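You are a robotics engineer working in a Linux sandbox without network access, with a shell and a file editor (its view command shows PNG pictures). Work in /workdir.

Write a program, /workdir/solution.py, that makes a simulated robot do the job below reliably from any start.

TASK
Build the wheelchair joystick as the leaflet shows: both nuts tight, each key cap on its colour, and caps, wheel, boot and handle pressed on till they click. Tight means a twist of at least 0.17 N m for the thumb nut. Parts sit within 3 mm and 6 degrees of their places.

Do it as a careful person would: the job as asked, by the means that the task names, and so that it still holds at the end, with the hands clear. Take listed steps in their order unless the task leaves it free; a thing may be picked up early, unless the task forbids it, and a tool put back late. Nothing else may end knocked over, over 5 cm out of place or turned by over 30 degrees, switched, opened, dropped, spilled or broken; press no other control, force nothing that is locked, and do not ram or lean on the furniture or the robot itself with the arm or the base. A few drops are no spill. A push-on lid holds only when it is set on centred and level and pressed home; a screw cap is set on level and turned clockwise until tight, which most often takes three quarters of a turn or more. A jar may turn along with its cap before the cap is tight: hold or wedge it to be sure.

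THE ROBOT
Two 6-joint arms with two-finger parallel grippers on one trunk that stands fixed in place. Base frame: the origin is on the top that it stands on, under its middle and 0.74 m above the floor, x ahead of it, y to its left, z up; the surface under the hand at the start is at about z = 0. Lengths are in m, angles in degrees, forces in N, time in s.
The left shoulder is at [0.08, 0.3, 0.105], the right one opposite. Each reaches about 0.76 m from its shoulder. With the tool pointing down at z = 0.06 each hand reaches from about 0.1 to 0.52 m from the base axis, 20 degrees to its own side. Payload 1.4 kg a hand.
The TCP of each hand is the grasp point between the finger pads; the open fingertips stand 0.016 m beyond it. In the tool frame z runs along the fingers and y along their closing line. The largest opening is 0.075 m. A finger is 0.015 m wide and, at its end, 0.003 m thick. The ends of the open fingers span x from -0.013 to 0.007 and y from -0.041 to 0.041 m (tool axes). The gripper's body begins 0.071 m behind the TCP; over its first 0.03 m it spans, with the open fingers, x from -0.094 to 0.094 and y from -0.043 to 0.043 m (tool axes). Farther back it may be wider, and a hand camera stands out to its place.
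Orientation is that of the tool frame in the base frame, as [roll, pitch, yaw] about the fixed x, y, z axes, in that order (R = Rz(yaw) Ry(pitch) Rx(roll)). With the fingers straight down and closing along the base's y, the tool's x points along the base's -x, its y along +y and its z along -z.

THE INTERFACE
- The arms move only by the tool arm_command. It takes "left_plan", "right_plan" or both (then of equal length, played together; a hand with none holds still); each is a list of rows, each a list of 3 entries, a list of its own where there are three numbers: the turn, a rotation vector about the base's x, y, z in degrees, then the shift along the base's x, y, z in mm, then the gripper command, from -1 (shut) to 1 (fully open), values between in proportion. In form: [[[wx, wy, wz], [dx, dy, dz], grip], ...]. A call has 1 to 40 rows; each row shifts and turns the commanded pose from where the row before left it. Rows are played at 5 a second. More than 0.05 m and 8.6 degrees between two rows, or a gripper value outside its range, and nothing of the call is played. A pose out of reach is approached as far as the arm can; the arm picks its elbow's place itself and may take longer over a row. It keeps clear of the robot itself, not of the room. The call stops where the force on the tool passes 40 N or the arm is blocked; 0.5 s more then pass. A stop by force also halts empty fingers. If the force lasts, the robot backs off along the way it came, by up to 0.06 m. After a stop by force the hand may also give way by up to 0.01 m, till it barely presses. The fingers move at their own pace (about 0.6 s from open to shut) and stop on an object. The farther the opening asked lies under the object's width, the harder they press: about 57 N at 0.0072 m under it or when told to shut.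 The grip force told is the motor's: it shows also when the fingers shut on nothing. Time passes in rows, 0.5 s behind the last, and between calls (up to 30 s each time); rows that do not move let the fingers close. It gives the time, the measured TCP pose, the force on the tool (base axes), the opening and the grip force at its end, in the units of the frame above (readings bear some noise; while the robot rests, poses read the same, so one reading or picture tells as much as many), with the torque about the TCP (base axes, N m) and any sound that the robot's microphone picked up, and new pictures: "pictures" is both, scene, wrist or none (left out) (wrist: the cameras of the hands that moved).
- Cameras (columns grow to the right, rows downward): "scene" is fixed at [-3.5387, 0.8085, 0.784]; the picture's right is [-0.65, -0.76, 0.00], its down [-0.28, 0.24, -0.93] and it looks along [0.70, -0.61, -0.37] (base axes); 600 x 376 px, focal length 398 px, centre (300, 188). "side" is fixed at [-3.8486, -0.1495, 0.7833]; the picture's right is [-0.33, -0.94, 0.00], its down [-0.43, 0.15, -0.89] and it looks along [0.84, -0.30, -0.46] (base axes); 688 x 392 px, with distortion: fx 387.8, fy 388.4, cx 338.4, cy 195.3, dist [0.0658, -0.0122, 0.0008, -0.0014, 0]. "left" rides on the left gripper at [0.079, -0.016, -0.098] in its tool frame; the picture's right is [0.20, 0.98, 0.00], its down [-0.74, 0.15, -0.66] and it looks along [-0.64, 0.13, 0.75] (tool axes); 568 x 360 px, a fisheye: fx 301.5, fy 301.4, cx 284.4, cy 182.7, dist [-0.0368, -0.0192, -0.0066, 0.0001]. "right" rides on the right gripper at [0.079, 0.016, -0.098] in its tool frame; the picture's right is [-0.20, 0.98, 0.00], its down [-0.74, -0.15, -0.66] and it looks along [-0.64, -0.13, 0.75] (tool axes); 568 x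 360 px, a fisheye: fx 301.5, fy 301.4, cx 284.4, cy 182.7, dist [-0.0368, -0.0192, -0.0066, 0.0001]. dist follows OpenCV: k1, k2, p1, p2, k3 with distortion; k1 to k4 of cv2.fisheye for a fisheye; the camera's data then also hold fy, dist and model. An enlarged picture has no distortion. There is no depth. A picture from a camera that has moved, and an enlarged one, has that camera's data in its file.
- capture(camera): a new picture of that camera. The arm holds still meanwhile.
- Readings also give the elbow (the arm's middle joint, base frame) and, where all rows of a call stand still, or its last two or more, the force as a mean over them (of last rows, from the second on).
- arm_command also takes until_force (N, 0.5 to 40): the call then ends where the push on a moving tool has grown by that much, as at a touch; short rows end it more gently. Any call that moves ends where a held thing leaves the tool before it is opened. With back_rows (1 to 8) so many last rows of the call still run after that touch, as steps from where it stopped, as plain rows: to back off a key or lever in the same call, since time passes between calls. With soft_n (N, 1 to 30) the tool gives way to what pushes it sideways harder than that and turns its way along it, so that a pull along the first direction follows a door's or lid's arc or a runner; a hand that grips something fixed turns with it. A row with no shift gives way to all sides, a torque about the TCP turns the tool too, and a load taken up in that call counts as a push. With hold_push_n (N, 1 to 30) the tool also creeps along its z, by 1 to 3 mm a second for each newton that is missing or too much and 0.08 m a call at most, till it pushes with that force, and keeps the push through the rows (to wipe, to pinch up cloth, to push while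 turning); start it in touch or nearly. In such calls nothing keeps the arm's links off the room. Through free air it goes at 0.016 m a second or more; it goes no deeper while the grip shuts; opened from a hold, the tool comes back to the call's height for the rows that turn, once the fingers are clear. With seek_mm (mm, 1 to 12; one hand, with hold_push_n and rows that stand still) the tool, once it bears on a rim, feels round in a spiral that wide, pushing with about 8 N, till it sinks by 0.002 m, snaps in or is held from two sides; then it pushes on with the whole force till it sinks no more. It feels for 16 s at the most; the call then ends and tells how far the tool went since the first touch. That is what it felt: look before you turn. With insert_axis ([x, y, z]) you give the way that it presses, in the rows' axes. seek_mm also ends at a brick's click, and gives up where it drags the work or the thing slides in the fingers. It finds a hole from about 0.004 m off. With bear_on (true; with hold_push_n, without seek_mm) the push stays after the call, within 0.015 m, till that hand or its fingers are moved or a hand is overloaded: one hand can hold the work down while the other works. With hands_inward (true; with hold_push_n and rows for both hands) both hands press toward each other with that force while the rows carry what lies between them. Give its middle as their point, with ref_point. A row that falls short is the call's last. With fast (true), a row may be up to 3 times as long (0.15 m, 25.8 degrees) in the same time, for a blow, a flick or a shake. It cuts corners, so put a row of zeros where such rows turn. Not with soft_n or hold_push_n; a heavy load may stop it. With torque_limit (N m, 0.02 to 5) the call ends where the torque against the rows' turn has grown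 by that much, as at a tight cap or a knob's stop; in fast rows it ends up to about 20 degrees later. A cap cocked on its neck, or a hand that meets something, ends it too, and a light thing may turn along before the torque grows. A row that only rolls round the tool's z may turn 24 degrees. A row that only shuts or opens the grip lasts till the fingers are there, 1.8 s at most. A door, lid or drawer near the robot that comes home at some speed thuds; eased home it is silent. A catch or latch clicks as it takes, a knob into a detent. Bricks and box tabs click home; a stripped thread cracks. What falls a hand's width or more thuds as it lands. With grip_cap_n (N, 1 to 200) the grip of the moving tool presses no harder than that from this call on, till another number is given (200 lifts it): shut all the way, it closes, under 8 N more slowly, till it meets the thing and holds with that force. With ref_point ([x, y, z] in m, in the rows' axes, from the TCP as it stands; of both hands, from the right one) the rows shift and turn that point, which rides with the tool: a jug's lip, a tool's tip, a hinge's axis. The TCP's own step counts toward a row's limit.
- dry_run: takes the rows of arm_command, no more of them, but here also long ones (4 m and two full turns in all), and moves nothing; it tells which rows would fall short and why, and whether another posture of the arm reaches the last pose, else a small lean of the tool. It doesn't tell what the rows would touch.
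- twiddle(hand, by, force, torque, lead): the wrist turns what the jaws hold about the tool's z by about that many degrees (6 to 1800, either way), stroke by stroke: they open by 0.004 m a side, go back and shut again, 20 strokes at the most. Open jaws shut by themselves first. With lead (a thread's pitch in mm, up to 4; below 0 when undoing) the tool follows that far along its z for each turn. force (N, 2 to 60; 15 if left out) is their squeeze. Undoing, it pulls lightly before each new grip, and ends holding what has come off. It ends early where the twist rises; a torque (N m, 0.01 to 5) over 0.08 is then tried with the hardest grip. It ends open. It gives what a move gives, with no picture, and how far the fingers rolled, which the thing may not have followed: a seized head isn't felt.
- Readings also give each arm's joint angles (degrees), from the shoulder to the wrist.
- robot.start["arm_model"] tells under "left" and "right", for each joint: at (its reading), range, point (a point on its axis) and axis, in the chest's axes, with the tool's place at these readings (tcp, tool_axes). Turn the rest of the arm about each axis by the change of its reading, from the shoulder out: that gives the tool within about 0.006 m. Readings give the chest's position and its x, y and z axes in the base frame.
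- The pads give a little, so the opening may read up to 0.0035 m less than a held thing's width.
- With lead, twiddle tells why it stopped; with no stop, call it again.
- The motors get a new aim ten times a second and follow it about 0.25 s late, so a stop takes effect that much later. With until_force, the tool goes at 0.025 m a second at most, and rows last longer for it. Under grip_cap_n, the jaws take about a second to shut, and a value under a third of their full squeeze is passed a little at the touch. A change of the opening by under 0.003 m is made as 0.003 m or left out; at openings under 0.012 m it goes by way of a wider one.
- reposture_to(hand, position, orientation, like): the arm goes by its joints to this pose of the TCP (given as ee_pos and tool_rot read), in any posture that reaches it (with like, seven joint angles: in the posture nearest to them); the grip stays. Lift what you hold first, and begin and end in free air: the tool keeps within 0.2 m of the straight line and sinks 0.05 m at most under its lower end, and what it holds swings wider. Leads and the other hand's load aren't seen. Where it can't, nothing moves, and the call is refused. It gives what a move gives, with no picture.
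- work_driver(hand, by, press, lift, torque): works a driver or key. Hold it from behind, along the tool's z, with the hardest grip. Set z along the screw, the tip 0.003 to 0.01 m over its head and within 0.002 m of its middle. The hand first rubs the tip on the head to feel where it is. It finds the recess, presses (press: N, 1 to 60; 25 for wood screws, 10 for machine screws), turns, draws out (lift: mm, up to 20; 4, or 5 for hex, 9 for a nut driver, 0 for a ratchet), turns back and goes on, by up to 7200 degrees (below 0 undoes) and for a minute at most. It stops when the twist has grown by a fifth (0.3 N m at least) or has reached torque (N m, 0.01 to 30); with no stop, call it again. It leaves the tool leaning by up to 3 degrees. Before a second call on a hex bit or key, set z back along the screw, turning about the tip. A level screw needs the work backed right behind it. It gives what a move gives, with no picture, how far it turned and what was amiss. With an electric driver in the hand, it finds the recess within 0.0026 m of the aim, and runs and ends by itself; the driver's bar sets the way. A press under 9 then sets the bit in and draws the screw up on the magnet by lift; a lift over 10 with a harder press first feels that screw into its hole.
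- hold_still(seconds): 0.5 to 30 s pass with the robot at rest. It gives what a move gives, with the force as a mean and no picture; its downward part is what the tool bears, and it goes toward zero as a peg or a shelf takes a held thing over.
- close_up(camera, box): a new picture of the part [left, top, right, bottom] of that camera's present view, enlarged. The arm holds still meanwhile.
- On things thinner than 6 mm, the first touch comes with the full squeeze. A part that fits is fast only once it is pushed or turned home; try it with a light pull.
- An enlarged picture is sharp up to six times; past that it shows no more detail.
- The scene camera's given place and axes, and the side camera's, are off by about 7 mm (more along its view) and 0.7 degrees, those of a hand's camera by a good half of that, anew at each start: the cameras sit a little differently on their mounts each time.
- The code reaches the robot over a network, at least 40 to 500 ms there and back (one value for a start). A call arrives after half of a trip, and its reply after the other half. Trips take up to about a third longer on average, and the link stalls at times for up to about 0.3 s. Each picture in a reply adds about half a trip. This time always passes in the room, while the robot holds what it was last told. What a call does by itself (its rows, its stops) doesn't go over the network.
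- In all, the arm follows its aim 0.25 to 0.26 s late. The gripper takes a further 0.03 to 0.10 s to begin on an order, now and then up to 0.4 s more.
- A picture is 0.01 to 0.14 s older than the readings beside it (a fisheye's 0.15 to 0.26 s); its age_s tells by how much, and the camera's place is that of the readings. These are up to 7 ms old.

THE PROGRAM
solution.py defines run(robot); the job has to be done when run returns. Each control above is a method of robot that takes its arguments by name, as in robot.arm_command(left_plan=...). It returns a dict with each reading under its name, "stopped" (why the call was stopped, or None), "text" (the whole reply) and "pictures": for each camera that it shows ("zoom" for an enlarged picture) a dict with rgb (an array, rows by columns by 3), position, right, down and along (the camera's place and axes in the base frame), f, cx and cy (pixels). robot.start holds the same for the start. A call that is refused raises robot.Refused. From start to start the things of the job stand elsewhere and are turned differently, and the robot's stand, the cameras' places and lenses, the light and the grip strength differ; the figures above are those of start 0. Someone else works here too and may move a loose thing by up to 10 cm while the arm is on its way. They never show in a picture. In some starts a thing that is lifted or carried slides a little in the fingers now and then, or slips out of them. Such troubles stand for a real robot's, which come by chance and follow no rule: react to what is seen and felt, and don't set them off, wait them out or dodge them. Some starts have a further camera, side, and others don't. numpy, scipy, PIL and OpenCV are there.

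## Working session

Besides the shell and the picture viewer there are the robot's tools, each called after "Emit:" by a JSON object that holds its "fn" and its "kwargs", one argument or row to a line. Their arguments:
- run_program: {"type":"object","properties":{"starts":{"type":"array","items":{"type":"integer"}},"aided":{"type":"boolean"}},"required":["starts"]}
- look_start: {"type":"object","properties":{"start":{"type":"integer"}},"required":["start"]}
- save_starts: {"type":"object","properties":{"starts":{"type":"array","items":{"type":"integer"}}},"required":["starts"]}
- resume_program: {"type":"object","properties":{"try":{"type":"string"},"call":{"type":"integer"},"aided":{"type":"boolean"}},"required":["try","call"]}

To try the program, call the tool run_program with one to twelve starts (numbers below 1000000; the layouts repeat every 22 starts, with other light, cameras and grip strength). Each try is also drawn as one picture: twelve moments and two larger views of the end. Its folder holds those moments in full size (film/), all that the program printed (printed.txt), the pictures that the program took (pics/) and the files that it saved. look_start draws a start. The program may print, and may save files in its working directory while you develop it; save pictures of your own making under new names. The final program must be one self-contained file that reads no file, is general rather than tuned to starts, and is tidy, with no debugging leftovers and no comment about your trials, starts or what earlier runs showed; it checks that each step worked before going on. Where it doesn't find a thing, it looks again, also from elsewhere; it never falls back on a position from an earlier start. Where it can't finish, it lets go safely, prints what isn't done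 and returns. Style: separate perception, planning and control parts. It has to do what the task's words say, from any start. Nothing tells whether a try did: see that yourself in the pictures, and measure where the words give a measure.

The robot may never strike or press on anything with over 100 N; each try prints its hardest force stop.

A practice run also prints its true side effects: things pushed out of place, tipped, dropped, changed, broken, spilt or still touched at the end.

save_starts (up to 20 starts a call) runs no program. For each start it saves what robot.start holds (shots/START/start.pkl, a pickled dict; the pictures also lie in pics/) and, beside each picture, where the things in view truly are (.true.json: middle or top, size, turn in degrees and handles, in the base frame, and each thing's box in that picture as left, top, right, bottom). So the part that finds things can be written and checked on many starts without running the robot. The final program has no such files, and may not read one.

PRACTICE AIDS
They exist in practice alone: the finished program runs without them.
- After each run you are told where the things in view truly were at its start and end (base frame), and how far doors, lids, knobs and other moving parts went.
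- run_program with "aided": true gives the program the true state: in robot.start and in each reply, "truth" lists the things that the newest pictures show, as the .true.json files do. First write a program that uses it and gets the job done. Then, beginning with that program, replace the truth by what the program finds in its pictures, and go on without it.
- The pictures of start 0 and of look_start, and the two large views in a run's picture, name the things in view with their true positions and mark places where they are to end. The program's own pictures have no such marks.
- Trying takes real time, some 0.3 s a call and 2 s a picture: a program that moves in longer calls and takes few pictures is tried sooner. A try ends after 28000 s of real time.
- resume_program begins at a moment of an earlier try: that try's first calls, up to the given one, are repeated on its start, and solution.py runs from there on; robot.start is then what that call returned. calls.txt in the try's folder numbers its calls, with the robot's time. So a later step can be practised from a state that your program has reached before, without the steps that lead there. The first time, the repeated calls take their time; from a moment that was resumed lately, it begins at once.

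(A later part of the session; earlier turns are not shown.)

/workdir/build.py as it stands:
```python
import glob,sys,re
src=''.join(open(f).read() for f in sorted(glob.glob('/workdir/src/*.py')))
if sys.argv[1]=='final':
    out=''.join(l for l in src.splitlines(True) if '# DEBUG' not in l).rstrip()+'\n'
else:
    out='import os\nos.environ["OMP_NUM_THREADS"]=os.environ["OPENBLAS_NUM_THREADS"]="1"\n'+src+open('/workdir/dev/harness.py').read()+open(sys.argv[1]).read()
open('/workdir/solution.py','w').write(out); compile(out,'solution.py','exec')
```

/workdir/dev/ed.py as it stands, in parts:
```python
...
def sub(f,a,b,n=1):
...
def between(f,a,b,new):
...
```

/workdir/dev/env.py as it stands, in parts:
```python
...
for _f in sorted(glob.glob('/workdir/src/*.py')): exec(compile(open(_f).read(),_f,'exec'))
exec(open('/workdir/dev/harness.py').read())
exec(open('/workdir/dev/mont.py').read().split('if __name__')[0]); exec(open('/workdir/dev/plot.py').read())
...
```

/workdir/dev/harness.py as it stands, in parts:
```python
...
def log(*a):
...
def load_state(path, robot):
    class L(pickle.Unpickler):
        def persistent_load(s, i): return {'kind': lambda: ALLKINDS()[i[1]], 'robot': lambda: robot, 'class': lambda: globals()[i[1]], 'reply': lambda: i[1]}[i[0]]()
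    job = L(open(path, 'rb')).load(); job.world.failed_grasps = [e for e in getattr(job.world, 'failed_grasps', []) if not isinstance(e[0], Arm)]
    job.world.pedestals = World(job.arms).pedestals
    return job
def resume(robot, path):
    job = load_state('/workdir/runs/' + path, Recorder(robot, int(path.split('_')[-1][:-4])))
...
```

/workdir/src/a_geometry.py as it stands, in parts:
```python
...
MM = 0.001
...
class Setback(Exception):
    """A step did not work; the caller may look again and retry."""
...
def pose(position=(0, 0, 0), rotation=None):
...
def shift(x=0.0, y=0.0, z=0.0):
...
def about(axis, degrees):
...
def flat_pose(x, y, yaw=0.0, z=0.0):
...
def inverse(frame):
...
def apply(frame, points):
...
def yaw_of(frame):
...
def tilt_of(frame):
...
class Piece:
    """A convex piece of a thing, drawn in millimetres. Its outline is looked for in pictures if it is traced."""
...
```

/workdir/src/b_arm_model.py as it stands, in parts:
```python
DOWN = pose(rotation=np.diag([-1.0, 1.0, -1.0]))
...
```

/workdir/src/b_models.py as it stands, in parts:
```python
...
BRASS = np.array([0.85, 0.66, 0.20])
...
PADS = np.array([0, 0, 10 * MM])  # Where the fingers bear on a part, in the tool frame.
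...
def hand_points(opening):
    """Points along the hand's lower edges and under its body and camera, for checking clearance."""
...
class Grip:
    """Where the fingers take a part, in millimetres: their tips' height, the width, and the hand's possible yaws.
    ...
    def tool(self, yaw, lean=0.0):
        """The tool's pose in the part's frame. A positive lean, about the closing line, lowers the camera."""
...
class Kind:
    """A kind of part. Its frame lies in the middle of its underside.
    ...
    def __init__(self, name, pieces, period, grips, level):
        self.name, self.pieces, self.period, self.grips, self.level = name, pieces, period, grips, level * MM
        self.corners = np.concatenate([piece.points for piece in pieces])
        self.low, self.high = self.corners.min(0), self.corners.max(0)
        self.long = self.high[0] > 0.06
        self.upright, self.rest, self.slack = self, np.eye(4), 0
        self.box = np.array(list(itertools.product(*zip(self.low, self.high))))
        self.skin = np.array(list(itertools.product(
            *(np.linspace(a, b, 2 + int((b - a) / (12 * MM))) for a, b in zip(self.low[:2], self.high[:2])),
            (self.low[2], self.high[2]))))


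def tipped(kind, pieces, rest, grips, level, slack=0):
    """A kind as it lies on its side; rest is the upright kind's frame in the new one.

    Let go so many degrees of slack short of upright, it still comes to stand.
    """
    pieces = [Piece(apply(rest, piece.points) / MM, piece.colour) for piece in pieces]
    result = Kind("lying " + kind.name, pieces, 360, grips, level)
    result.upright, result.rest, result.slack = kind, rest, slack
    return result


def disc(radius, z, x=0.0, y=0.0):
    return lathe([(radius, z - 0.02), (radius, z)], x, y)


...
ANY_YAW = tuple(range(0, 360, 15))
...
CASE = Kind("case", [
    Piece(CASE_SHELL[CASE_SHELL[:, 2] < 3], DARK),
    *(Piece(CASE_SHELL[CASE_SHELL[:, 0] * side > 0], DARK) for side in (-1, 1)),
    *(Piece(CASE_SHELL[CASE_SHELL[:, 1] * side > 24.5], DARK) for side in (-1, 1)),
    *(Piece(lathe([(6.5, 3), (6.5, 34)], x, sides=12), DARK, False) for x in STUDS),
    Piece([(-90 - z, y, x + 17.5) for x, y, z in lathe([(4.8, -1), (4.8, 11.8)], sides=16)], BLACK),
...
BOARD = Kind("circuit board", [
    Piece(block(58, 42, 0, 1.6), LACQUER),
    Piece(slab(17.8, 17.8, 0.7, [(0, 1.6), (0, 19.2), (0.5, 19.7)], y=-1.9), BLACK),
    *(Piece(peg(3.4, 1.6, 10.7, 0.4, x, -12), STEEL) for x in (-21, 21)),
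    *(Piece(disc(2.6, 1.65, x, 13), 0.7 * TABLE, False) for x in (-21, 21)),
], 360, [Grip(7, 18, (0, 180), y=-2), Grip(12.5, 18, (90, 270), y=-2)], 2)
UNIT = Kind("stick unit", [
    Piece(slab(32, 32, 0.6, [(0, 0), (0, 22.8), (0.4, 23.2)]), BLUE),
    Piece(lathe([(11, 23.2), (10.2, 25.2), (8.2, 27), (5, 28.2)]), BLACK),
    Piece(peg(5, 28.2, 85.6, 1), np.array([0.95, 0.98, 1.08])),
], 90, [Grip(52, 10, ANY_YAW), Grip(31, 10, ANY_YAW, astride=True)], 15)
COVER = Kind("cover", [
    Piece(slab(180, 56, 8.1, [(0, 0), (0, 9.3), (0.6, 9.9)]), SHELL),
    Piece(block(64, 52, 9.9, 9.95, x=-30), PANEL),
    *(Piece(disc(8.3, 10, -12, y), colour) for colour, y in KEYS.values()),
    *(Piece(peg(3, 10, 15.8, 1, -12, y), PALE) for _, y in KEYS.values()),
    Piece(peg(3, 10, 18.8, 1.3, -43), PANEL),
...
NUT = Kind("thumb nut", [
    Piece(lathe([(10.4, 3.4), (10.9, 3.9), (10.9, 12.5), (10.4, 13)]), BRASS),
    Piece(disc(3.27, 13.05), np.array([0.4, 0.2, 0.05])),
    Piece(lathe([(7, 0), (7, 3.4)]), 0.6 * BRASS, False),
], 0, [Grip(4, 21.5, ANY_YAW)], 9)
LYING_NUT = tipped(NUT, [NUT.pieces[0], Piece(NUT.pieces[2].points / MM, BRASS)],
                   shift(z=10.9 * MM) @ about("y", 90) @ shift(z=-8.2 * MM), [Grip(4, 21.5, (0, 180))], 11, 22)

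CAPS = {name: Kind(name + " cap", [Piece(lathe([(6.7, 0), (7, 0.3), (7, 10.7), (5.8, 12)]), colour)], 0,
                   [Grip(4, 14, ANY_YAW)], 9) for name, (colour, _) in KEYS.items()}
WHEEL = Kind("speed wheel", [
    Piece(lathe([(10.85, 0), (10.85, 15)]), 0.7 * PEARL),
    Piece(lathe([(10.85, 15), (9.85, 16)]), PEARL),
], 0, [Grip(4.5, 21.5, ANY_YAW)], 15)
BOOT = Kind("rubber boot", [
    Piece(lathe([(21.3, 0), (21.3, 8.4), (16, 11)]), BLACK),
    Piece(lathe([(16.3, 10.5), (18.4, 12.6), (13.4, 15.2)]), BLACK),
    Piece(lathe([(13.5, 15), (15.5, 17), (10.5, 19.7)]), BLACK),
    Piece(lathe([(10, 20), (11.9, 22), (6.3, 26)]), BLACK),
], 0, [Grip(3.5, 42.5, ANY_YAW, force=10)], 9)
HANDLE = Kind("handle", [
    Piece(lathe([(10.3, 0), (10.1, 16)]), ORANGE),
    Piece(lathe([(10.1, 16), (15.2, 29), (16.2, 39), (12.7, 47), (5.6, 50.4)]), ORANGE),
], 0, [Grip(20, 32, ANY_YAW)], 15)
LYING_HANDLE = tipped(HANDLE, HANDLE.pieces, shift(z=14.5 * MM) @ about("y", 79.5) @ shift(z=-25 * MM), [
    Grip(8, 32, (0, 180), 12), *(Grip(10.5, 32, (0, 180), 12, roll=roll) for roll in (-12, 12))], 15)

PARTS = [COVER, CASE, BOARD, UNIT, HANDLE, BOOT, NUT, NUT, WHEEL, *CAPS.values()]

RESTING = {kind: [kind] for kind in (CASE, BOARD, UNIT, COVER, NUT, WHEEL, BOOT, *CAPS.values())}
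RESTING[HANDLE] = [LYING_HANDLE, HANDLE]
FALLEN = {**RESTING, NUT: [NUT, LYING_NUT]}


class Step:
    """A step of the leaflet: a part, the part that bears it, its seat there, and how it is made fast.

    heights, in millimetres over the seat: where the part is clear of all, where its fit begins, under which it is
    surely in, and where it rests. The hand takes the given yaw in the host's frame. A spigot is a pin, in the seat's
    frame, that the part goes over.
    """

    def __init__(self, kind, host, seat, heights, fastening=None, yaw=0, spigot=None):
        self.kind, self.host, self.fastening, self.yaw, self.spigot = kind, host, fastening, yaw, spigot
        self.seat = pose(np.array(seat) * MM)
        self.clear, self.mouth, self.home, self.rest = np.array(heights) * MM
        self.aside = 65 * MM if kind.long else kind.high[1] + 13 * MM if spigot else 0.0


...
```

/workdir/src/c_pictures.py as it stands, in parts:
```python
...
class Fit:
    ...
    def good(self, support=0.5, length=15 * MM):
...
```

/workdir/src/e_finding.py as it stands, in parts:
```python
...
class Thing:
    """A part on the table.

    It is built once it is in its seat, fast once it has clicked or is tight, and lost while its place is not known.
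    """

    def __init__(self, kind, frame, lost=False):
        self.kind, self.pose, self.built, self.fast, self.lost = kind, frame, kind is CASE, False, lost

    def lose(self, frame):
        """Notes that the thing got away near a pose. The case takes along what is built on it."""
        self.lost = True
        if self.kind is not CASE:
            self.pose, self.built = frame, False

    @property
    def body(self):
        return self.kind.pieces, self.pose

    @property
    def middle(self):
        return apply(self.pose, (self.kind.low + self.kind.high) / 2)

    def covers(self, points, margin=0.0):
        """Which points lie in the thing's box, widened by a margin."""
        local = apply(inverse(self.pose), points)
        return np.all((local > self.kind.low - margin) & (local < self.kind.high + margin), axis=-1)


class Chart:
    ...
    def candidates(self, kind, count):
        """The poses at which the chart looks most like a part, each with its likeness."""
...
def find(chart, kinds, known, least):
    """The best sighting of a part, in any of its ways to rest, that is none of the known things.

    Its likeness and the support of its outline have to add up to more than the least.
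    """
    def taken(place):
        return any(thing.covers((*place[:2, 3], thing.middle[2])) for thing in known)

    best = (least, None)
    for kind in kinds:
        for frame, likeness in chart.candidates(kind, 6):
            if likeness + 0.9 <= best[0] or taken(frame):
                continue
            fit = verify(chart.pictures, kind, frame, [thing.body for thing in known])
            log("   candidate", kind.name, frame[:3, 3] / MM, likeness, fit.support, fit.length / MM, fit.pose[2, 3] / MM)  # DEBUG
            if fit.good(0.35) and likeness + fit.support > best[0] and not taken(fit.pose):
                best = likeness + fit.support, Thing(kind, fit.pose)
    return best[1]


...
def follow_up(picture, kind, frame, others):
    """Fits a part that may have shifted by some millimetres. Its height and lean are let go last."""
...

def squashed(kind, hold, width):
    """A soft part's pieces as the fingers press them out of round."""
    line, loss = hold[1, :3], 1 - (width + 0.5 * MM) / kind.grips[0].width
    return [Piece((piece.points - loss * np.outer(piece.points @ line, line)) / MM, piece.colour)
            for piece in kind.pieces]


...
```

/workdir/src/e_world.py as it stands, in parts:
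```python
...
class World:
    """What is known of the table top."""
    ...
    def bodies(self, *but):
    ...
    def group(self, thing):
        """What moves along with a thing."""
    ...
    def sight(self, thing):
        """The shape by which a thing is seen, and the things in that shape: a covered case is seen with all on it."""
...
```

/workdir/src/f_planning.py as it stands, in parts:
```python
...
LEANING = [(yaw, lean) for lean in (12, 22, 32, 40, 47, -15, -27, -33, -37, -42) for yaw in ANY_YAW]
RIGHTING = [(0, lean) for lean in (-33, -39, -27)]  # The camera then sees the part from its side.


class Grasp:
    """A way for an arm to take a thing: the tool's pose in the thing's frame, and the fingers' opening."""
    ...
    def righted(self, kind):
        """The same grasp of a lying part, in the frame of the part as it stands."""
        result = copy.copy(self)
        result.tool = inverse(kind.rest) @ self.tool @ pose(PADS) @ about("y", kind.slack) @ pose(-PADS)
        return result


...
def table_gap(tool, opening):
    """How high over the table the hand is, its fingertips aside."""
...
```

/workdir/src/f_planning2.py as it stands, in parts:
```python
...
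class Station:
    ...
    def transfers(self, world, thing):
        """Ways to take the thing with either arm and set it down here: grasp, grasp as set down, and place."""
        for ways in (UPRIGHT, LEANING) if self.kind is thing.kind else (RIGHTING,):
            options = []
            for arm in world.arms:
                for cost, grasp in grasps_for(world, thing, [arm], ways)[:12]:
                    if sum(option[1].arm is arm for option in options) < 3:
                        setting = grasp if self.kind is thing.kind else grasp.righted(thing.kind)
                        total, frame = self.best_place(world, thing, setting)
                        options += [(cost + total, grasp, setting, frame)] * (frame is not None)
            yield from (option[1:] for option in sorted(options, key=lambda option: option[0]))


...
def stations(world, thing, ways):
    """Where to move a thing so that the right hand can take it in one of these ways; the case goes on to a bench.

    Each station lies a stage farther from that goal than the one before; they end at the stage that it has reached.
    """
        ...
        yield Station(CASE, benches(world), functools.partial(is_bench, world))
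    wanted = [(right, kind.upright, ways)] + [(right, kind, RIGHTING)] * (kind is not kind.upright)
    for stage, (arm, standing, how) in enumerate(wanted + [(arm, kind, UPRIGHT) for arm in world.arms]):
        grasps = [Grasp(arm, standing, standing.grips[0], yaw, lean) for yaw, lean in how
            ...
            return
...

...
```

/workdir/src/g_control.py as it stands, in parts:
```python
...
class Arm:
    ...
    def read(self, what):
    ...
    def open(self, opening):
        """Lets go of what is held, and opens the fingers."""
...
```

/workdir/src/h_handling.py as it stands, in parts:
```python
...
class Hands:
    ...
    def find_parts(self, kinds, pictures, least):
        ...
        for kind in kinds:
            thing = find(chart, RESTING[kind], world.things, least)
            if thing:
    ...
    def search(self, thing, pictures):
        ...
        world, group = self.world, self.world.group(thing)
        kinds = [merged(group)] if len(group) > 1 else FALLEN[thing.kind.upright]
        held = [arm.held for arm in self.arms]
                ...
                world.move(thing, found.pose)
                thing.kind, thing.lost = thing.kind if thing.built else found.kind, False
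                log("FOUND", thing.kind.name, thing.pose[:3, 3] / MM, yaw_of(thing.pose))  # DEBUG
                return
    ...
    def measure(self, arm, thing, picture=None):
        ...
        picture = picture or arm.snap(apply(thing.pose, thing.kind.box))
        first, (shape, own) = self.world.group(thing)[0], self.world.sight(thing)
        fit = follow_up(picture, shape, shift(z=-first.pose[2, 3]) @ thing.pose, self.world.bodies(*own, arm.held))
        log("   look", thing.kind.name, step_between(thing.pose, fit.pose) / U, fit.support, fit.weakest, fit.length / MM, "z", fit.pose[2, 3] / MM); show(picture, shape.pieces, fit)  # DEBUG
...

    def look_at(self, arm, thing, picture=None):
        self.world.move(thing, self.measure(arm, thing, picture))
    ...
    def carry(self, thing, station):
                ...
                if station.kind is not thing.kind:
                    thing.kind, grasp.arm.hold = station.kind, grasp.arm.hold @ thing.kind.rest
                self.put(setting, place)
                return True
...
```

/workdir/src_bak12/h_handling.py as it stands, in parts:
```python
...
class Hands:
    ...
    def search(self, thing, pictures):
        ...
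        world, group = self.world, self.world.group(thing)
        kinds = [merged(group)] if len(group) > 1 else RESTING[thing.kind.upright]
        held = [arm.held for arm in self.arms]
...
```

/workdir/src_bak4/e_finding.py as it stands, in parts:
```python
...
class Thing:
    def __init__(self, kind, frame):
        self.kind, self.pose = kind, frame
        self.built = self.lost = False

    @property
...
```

```bash
cd /workdir; python3 - <<'E'
exec(open('/workdir/dev/ed.py').read())
sub('b_models.py','''        self.upright, self.rest, self.slack = self, np.eye(4), 0
''','''        self.upright, self.before, self.rest, self.fallen = self, self, np.eye(4), False
''')
between('b_models.py','def tipped(','def disc(','''def tipped(how, kind, pieces, rest, period, grips, level, fallen=True):
    """A kind after it has tipped over by about a quarter turn; rest is the frame that it had before, in the new one."""
    pieces = [Piece(apply(rest, piece.points) / MM, piece.colour) for piece in pieces]
    result = Kind(f"{how} {kind.upright.name}", pieces, period, grips, level)
    result.upright, result.before, result.rest, result.fallen = kind.upright, kind, rest, fallen
    return result


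def quarter_turn(height, middle):
    return shift(z=height * MM) @ about("y", 90) @ shift(z=-middle * MM)


def tumbled(kind, pieces, middle):
    """A small round part upright, lying and upturned. middle is the height of the middle of its widest stretch."""
    radius, height, width = kind.high[0] / MM, kind.high[2] / MM, kind.grips[0].width / MM
    lying = tipped("lying", kind, pieces, quarter_turn(radius, middle), 360,
                   [Grip(0.37 * radius, width, (0, 180))], radius)
    upturned = tipped("upturned", lying, lying.pieces, quarter_turn(height - middle, radius), 0,
                      [Grip(3, width, ANY_YAW)], kind.level / MM)
    return [kind, lying, upturned]


''')
sub('b_models.py','''LYING_NUT = tipped(NUT, [NUT.pieces[0], Piece(NUT.pieces[2].points / MM, BRASS)],
                   shift(z=10.9 * MM) @ about("y", 90) @ shift(z=-8.2 * MM), [Grip(4, 21.5, (0, 180))], 11, 22)
''','')
between('b_models.py','LYING_HANDLE = tipped(','class Step:','''
PARTS = [COVER, CASE, BOARD, UNIT, HANDLE, BOOT, NUT, NUT, WHEEL, *CAPS.values()]

LYING_HANDLE = tipped("lying", HANDLE, HANDLE.pieces, shift(z=14.5 * MM) @ about("y", 79.5) @ shift(z=-25 * MM), 360,
                      [Grip(8, 32, (0, 180), 12), *(Grip(10.5, 32, (0, 180), 12, roll=roll) for roll in (-12, 12))],
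                      15, fallen=False)
LYING_UNIT = tipped("lying", UNIT, UNIT.pieces, quarter_turn(16, 43), 360, [Grip(9, 32, (0, 180), -29)], 20)

RESTING = {
    **{kind: [kind] for kind in (CASE, BOARD, COVER, BOOT)},
    **{kind: tumbled(kind, [*kind.pieces, Piece(disc(3.2, 0), 0.45 * kind.pieces[0].colour)], kind.high[2] / MM / 2)
       for kind in (WHEEL, *CAPS.values())},
    NUT: tumbled(NUT, [NUT.pieces[0], Piece(NUT.pieces[2].points / MM, BRASS)], 8.2),
    UNIT: [UNIT, LYING_UNIT],
    HANDLE: [LYING_HANDLE, HANDLE],
}


''')
sub('f_planning.py','''RIGHTING = [(0, lean) for lean in (-33, -39, -27)]  # The camera then sees the part from its side.
''','''SLACK = 18  # A fallen part that is let go so many degrees short of its quarter turn drops the rest of the way.
''')
sub('f_planning.py','''        """The same grasp of a lying part, in the frame of the part as it stands."""
        result = copy.copy(self)
        result.tool = inverse(kind.rest) @ self.tool @ pose(PADS) @ about("y", kind.slack) @ pose(-PADS)
        return result
''','''        """The same grasp of a tipped part, in the frame of the part once it has been turned back."""
        result, slack = copy.copy(self), pose(PADS) @ about("y", SLACK * kind.fallen) @ pose(-PADS)
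        result.tool = inverse(about("z", self.yaw) @ kind.rest) @ self.tool @ slack
        return result


def righting_ways(kind):
    """The ways to take a tipped part from which the hand can turn it back, by leaning over the other way."""
    return [(yaw, lean) for lean in (-33, -39, -27) for yaw in ((0,) if kind.period else ANY_YAW)]
''')
sub('f_planning2.py','else (RIGHTING,):','else (righting_ways(thing.kind),):')
sub('f_planning2.py','''    wanted = [(right, kind.upright, ways)] + [(right, kind, RIGHTING)] * (kind is not kind.upright)
''','''    wanted = [(right, standing, ways if standing is kind.upright else righting_ways(standing))
              for standing in dict.fromkeys((kind.before, kind))]
''')
sub('h_handling.py','''                    thing.kind, grasp.arm.hold = station.kind, grasp.arm.hold @ thing.kind.rest
''','''                    thing.kind, grasp.arm.hold = station.kind, grasp.arm.hold @ about("z", grasp.yaw) @ thing.kind.rest
''')
sub('h_handling.py','FALLEN[thing.kind.upright]','RESTING[thing.kind.upright]')
sub('h_handling.py','find(chart, RESTING[kind], world.things, least)','find(chart, [way for way in RESTING[kind] if not way.fallen], world.things, least)')
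sub('h_handling.py','''                thing.kind, thing.lost = thing.kind if thing.built else found.kind, False
''','''                thing.kind, thing.lost, thing.strayed = thing.kind if thing.built else found.kind, False, True
''')
sub('h_handling.py','''        first, (shape, own) = self.world.group(thing)[0], self.world.sight(thing)
''','''        if thing.strayed and not thing.built:
            self.check_way_up(thing, picture)
        first, (shape, own) = self.world.group(thing)[0], self.world.sight(thing)
''')
sub('h_handling.py','''    def look_at(self, arm, thing, picture=None):''','''    def check_way_up(self, thing, picture):
        """A part may have tumbled as it got away, and from afar one way up looks much like another."""
        other = other_way_up(picture, thing, self.world.bodies(thing))
        if other:
            thing.kind, thing.pose = other.kind, other.pose
            raise Setback(f"it is seen as the {other.kind.name} from close by")

    def look_at(self, arm, thing, picture=None):''')
sub('e_finding.py','''    It is built once it is in its seat, fast once it has clicked or is tight, and lost while its place is not known.
''','''    It is built once it is in its seat, fast once it has clicked or is tight, lost while its place is not known, and
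    has strayed once it had to be searched for.
''')
sub('e_finding.py','''        self.kind, self.pose, self.built, self.fast, self.lost = kind, frame, kind is CASE, False, lost
''','''        self.kind, self.pose = kind, frame
        self.built, self.fast, self.lost, self.strayed = kind is CASE, False, lost, False
''')
sub('e_finding.py','''    Its likeness and the support of its outline have to add up to more than the least.
''','''    Its likeness and the support of its outline have to add up to more than the least; a fallen part needs more.
''')
sub('e_finding.py','''        for frame, likeness in chart.candidates(kind, 6):
''','''        for frame, likeness in chart.candidates(kind, 6):
            likeness -= 0.3 * kind.fallen
''')
sub('e_finding.py','''def squashed(''','''def other_way_up(picture, thing, others):
    """The part as it rests, if a close picture shows that to be clearly another way than was thought."""
    if len(RESTING[thing.kind.upright]) == 1:
        return None
    fits = [(follow_up(picture, kind, flat_pose(*thing.pose[:2, 3], yaw_of(thing.pose) + yaw), others), kind, yaw)
            for kind in RESTING[thing.kind.upright] for yaw in range(0, 360, 20 if kind.period == 360 else 360)]
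    as_thought = next(fit for fit, kind, yaw in fits if kind is thing.kind and yaw == 0)
    fit, kind, _ = max(fits, key=lambda entry: entry[0].merit)
    log("   way up", as_thought.merit / MM, [(k.name, round(yaw_of(f.pose)), round(f.merit / MM), round(float(f.support), 2)) for f, k, _ in sorted(fits, key=lambda e: -e[0].merit)[:4]])  # DEBUG
    same = kind is thing.kind and abs(yaw_of(inverse(thing.pose) @ fit.pose)) < 30
    return Thing(kind, fit.pose) if not same and fit.good() and fit.merit > as_thought.merit + 4 * MM else None


def squashed(''')
s=open('/workdir/dev/harness.py').read()
s=s.replace("    job.world.pedestals = World(job.arms).pedestals\n","    job.world.pedestals = World(job.arms).pedestals\n    for t in job.world.things: t.__dict__.setdefault('strayed', False)\n")
open('/workdir/dev/harness.py','w').write(s)
E
cat > /tmp/t20.py <<'E'
exec(open('/workdir/dev/env.py').read())
for k in [k for u in (NUT,WHEEL,CAPS['red'],UNIT,HANDLE) for k in RESTING[u] if k is not u]:
  print(k.name,k.low/MM,k.high/MM)
  for lean in (-33,-39,-27):
    g=Grasp(None,k,k.grips[0],0 if k.period else 30,lean); r=g.righted(k)
    hold=inverse(g.tool)@about('z',g.yaw)@k.rest; load=r.tool@hold; low=apply(load,k.before.corners)[:,2].min(); t=shift(z=-low)@r.tool
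    print('  ',lean,'pick gap %.1f lean %.0f yaw %.0f part tilt %.0f low %.1f gap %.1f tips %.1f plan gap %.1f'%(table_gap(g.tool,g.opening)/MM,tilt_of(r.tool@DOWN),yaw_of(r.tool@DOWN),tilt_of(load),low/MM,table_gap(t,g.opening)/MM,apply(t,hand_points(0.02))[:,2].min()/MM, table_gap(r.tool,g.opening)/MM))
E
python3 /tmp/t20.py
```

```text
lying thumb nut [ -8.2 -10.9   0. ] [ 4.8 10.9 21.8]
   -33 pick gap 11.5 lean 39 yaw 0 part tilt 18 low -2.2 gap 11.2 tips 2.0 plan gap 9.0
   -39 pick gap -0.1 lean 33 yaw 0 part tilt 18 low -2.2 gap 24.8 tips 2.1 plan gap 22.5
   -27 pick gap 22.9 lean 45 yaw 0 part tilt 18 low -2.1 gap -2.4 tips -2.4 plan gap -4.5
upturned thumb nut [-10.9  -10.9    0.05] [10.9  10.9  13.05]
   -33 pick gap 10.4 lean 39 yaw 0 part tilt 18 low -2.8 gap 14.5 tips 5.2 plan gap 11.7
   -39 pick gap -1.1 lean 33 yaw 0 part tilt 18 low -2.8 gap 28.0 tips 5.4 plan gap 25.2
   -27 pick gap 21.9 lean 45 yaw 0 part tilt 18 low -2.7 gap 0.9 tips 0.9 plan gap -1.8
lying speed wheel [ -8.02 -10.85   0.  ] [ 8.   10.85 21.7 ]
   -33 pick gap 11.4 lean 39 yaw 0 part tilt 18 low -3.4 gap 12.2 tips 3.0 plan gap 8.8
   -39 pick gap -0.1 lean 33 yaw 0 part tilt 18 low -3.5 gap 25.8 tips 3.2 plan gap 22.3
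   -27 pick gap 22.9 lean 45 yaw 0 part tilt 18 low -3.3 gap -1.4 tips -1.4 plan gap -4.7
upturned speed wheel [-10.85 -10.85   0.  ] [10.85 10.85 16.02]
   -33 pick gap 10.4 lean 39 yaw 0 part tilt 18 low -2.7 gap 14.3 tips 5.1 plan gap 11.6
   -39 pick gap -1.1 lean 33 yaw 0 part tilt 18 low -2.7 gap 27.9 tips 5.2 plan gap 25.2
   -27 pick gap 21.9 lean 45 yaw 0 part tilt 18 low -2.6 gap 0.7 tips 0.7 plan gap -1.9
lying red cap [-6.02 -7.    0.  ] [ 6.  7. 14.]
   -33 pick gap 10.0 lean 39 yaw 0 part tilt 18 low -3.0 gap 9.8 tips 0.5 plan gap 6.8
   -39 pick gap -1.5 lean 33 yaw 0 part tilt 18 low -3.0 gap 23.3 tips 0.7 plan gap 20.3
   -27 pick gap 21.4 lean 45 yaw 0 part tilt 18 low -2.9 gap -3.8 tips -3.8 plan gap -6.7
upturned red cap [-7. -7.  0.] [ 7.    7.   12.02]
   -33 pick gap 10.4 lean 39 yaw 0 part tilt 18 low -2.7 gap 10.5 tips 1.3 plan gap 7.8
   -39 pick gap -1.1 lean 33 yaw 0 part tilt 18 low -2.8 gap 24.1 tips 1.5 plan gap 21.3
   -27 pick gap 21.9 lean 45 yaw 0 part tilt 18 low -2.7 gap -3.1 tips -3.1 plan gap -5.7
lying stick unit [-43. -16.  -0.] [42.6 16.  32. ]
   -33 pick gap 16.4 lean 39 yaw 0 part tilt 18 low -4.7 gap 19.5 tips 10.2 plan gap 14.8
   -39 pick gap 4.9 lean 33 yaw 0 part tilt 18 low -4.7 gap 33.0 tips 10.4 plan gap 28.3
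   -27 pick gap 27.9 lean 45 yaw 0 part tilt 18 low -4.6 gap 5.9 tips 5.9 plan gap 1.3
lying handle [-26.46 -16.2   -0.18] [26.   16.2  32.98]
   -33 pick gap 15.4 lean 46 yaw 0 part tilt 0 low -0.0 gap 21.0 tips 21.0 plan gap 21.0
   -39 pick gap 3.9 lean 41 yaw 0 part tilt 0 low 0.0 gap 34.6 tips 28.7 plan gap 34.6
   -27 pick gap 26.9 lean 52 yaw 0 part tilt 0 low -0.0 gap 7.7 tips 7.7 plan gap 7.7
```

```bash
cd /workdir && ls && ls src dev && wc -l src/* && cat dev/mk.sh && cat dev/x_full.py && cat /tmp/x_lie.py; ls runs | tail -30
```

```text
build.py
dev
pics
runs
shots
solution.py
src
src_bak10
src_bak11
src_bak12
src_bak3
src_bak4
src_bak5
src_bak6
src_bak7
src_bak8
src_bak9
start0
dev:
ba0.py
ba1.py
col.py
ed.py
env.py
fuzz.py
harness.py
lay.py
lib0.py
m0.py
m_case.py
m_fing.py
m_parts.py
m_round.py
m_round2.py
meas.py
mk.sh
mont.py
p007.py
plot.py
sh.sh
sim.py
simall.sh
st_dz.py
st_hand.py
st_j4.py
st_lag.py
st_sink.py
sv.py
t_acc.py
t_boot.py
t_cache.py
t_cal.py
t_find.py
t_grasp.py
t_h.py
t_lay.py
t_like.py
t_push.py
t_scale.py
t_slides.py
t_state.py
t_sv.py
t_tab.py
t_tune.py
txt.py
x1.py
x2.py
x3.py
x4.py
x5.py
x6.py
x7.py
x_full.py
x_survey.py
xlib.py

src:
a_geometry.py
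b_arm_model.py
b_models.py
c_pictures.py
d_calibration.py
e_finding.py
e_world.py
f_planning.py
f_planning2.py
g_control.py
h_handling.py
i_job.py
   175 src/a_geometry.py
   114 src/b_arm_model.py
   231 src/b_models.py
   215 src/c_pictures.py
   180 src/d_calibration.py
   297 src/e_finding.py
   117 src/e_world.py
   225 src/f_planning.py
   153 src/f_planning2.py
   202 src/g_control.py
   314 src/h_handling.py
   276 src/i_job.py
  2499 total
# usage: mk.sh RESUME COUNT
cd /workdir; (echo "RESUME, COUNT = ${1:-None}, ${2:-99}"; cat dev/x_full.py) > /tmp/x.py; python3 build.py /tmp/x.py
def rel(job):
    """true poses of the parts in the true case frame"""
    T = job.right.robot.truth
    if not T.get('joystick case'): return
    c, yaw, tilt = T['joystick case'][0]
    log('   REL', [(n, apply(inverse(flat_pose(c[0], c[1], yaw)), e[0]).round(1).tolist(), round(wrap(e[1] - yaw), 1), e[2]) for n, l in T.items() for e in l if np.linalg.norm(e[0][:2] - c[:2]) < 95 and n != 'joystick case'])
def run(robot):
    if RESUME:
        job = resume(robot, RESUME)
    else:
        job = Job(Recorder(robot))
    left = STEPS[len(job.done):][:COUNT]
    try:
        if not RESUME:
            job.survey(); dump_state(job)
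        while left:
            job.persist(left[0]); job.done.append(left.pop(0).kind.name); rel(job)
            seated, job.seated = job.seated, {}
            job.seated_list = [seated.get(step) for step in STEPS]; dump_state(job); job.seated = seated
    except (Setback, robot.Refused) as trouble:
        print(f"Stopped: {trouble}. Not done: {', '.join(step.kind.name for step in left)}.")
        log(traceback.format_exc())
    except Exception:
        print(traceback.format_exc()[-600:]); log(traceback.format_exc()); return
    job.leave()
    print('calls', _LOG['n'], 'clock', job.right.reply['clock'], 'cpu', round(time.process_time()))
def run(robot):
    job = resume(robot, '040_start57/state_139.pkl'); w=job.world; arm=job.right; rng=np.random.default_rng(1)
    arm.reply=robot.start; arm.aim=shift(z=3*MM)@arm.told; arm.parked=False; arm.opening=OPEN
    t=min([t for t in w.things if t.kind is NUT],key=lambda t:polar(arm,t.pose)[1]); res=[]
    def truth_at(p): return min(arm.robot.truth['thumb nut'],key=lambda e:np.linalg.norm(e[0][:2]-p[:2,3]/MM))
    t.lose(flat_pose(.4,-.26))
    for k in range(5):
        try:
            if k:
                g=next(g for _,g in grasps_for(w,t,[arm],[(y,46) for y in ANY_YAW]+[(y,42) for y in ANY_YAW]) if job.can_take(t,g))
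                job.take(t,g)
                g2=Grasp(arm,NUT,Grip(9,21.5,ANY_YAW),g.yaw,-36)
                sp=spots(w,arm,t,NUT); sp=[(c+rng.uniform(0,3),f) for c,f in sp]; sp.sort(key=lambda e:e[0])
                place=Station(NUT,sp).best_place(w,t,g2)[1]
                job.travel(arm,shift(z=26*MM)@place@g2.tool); arm.slide(arm.aimed@pose(PADS)@about('y',g.lean-46-4)@pose(-PADS)); arm.lower(); arm.open(g.opening); arm.lift(0.05)
                t.lose(place)
            job.recover(look=True)
            res.append([k,truth_at(t.pose)[2],t.kind.name])
            for _ in range(6):
                if t.kind is NUT: break
                try: job.advance(t,UPRIGHT)
                except Setback as s: res[-1].append(str(s)); log('SETBACK',s); job.recover(look=True)
                res[-1]+=[truth_at(t.pose)[2],t.kind.name]
        except Setback as s: res.append(str(s)); log('SETBACK',s); job.recover(look=True)
        except Exception: traceback.print_exc(); break
        print(res[-1])
    dump_state(job)
040_start47
040_start48
040_start51
040_start52
040_start53
040_start54
040_start55
040_start56
040_start57
040_start59
040_start71
041_start57
042_start57
043_start57
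044_start57
045_start57
046_start57
047_start20
047_start21
047_start66
047_start67
047_start68
047_start69
047_start70
047_start72
047_start73
047_start74
047_start75
047_start76
048_start57
```

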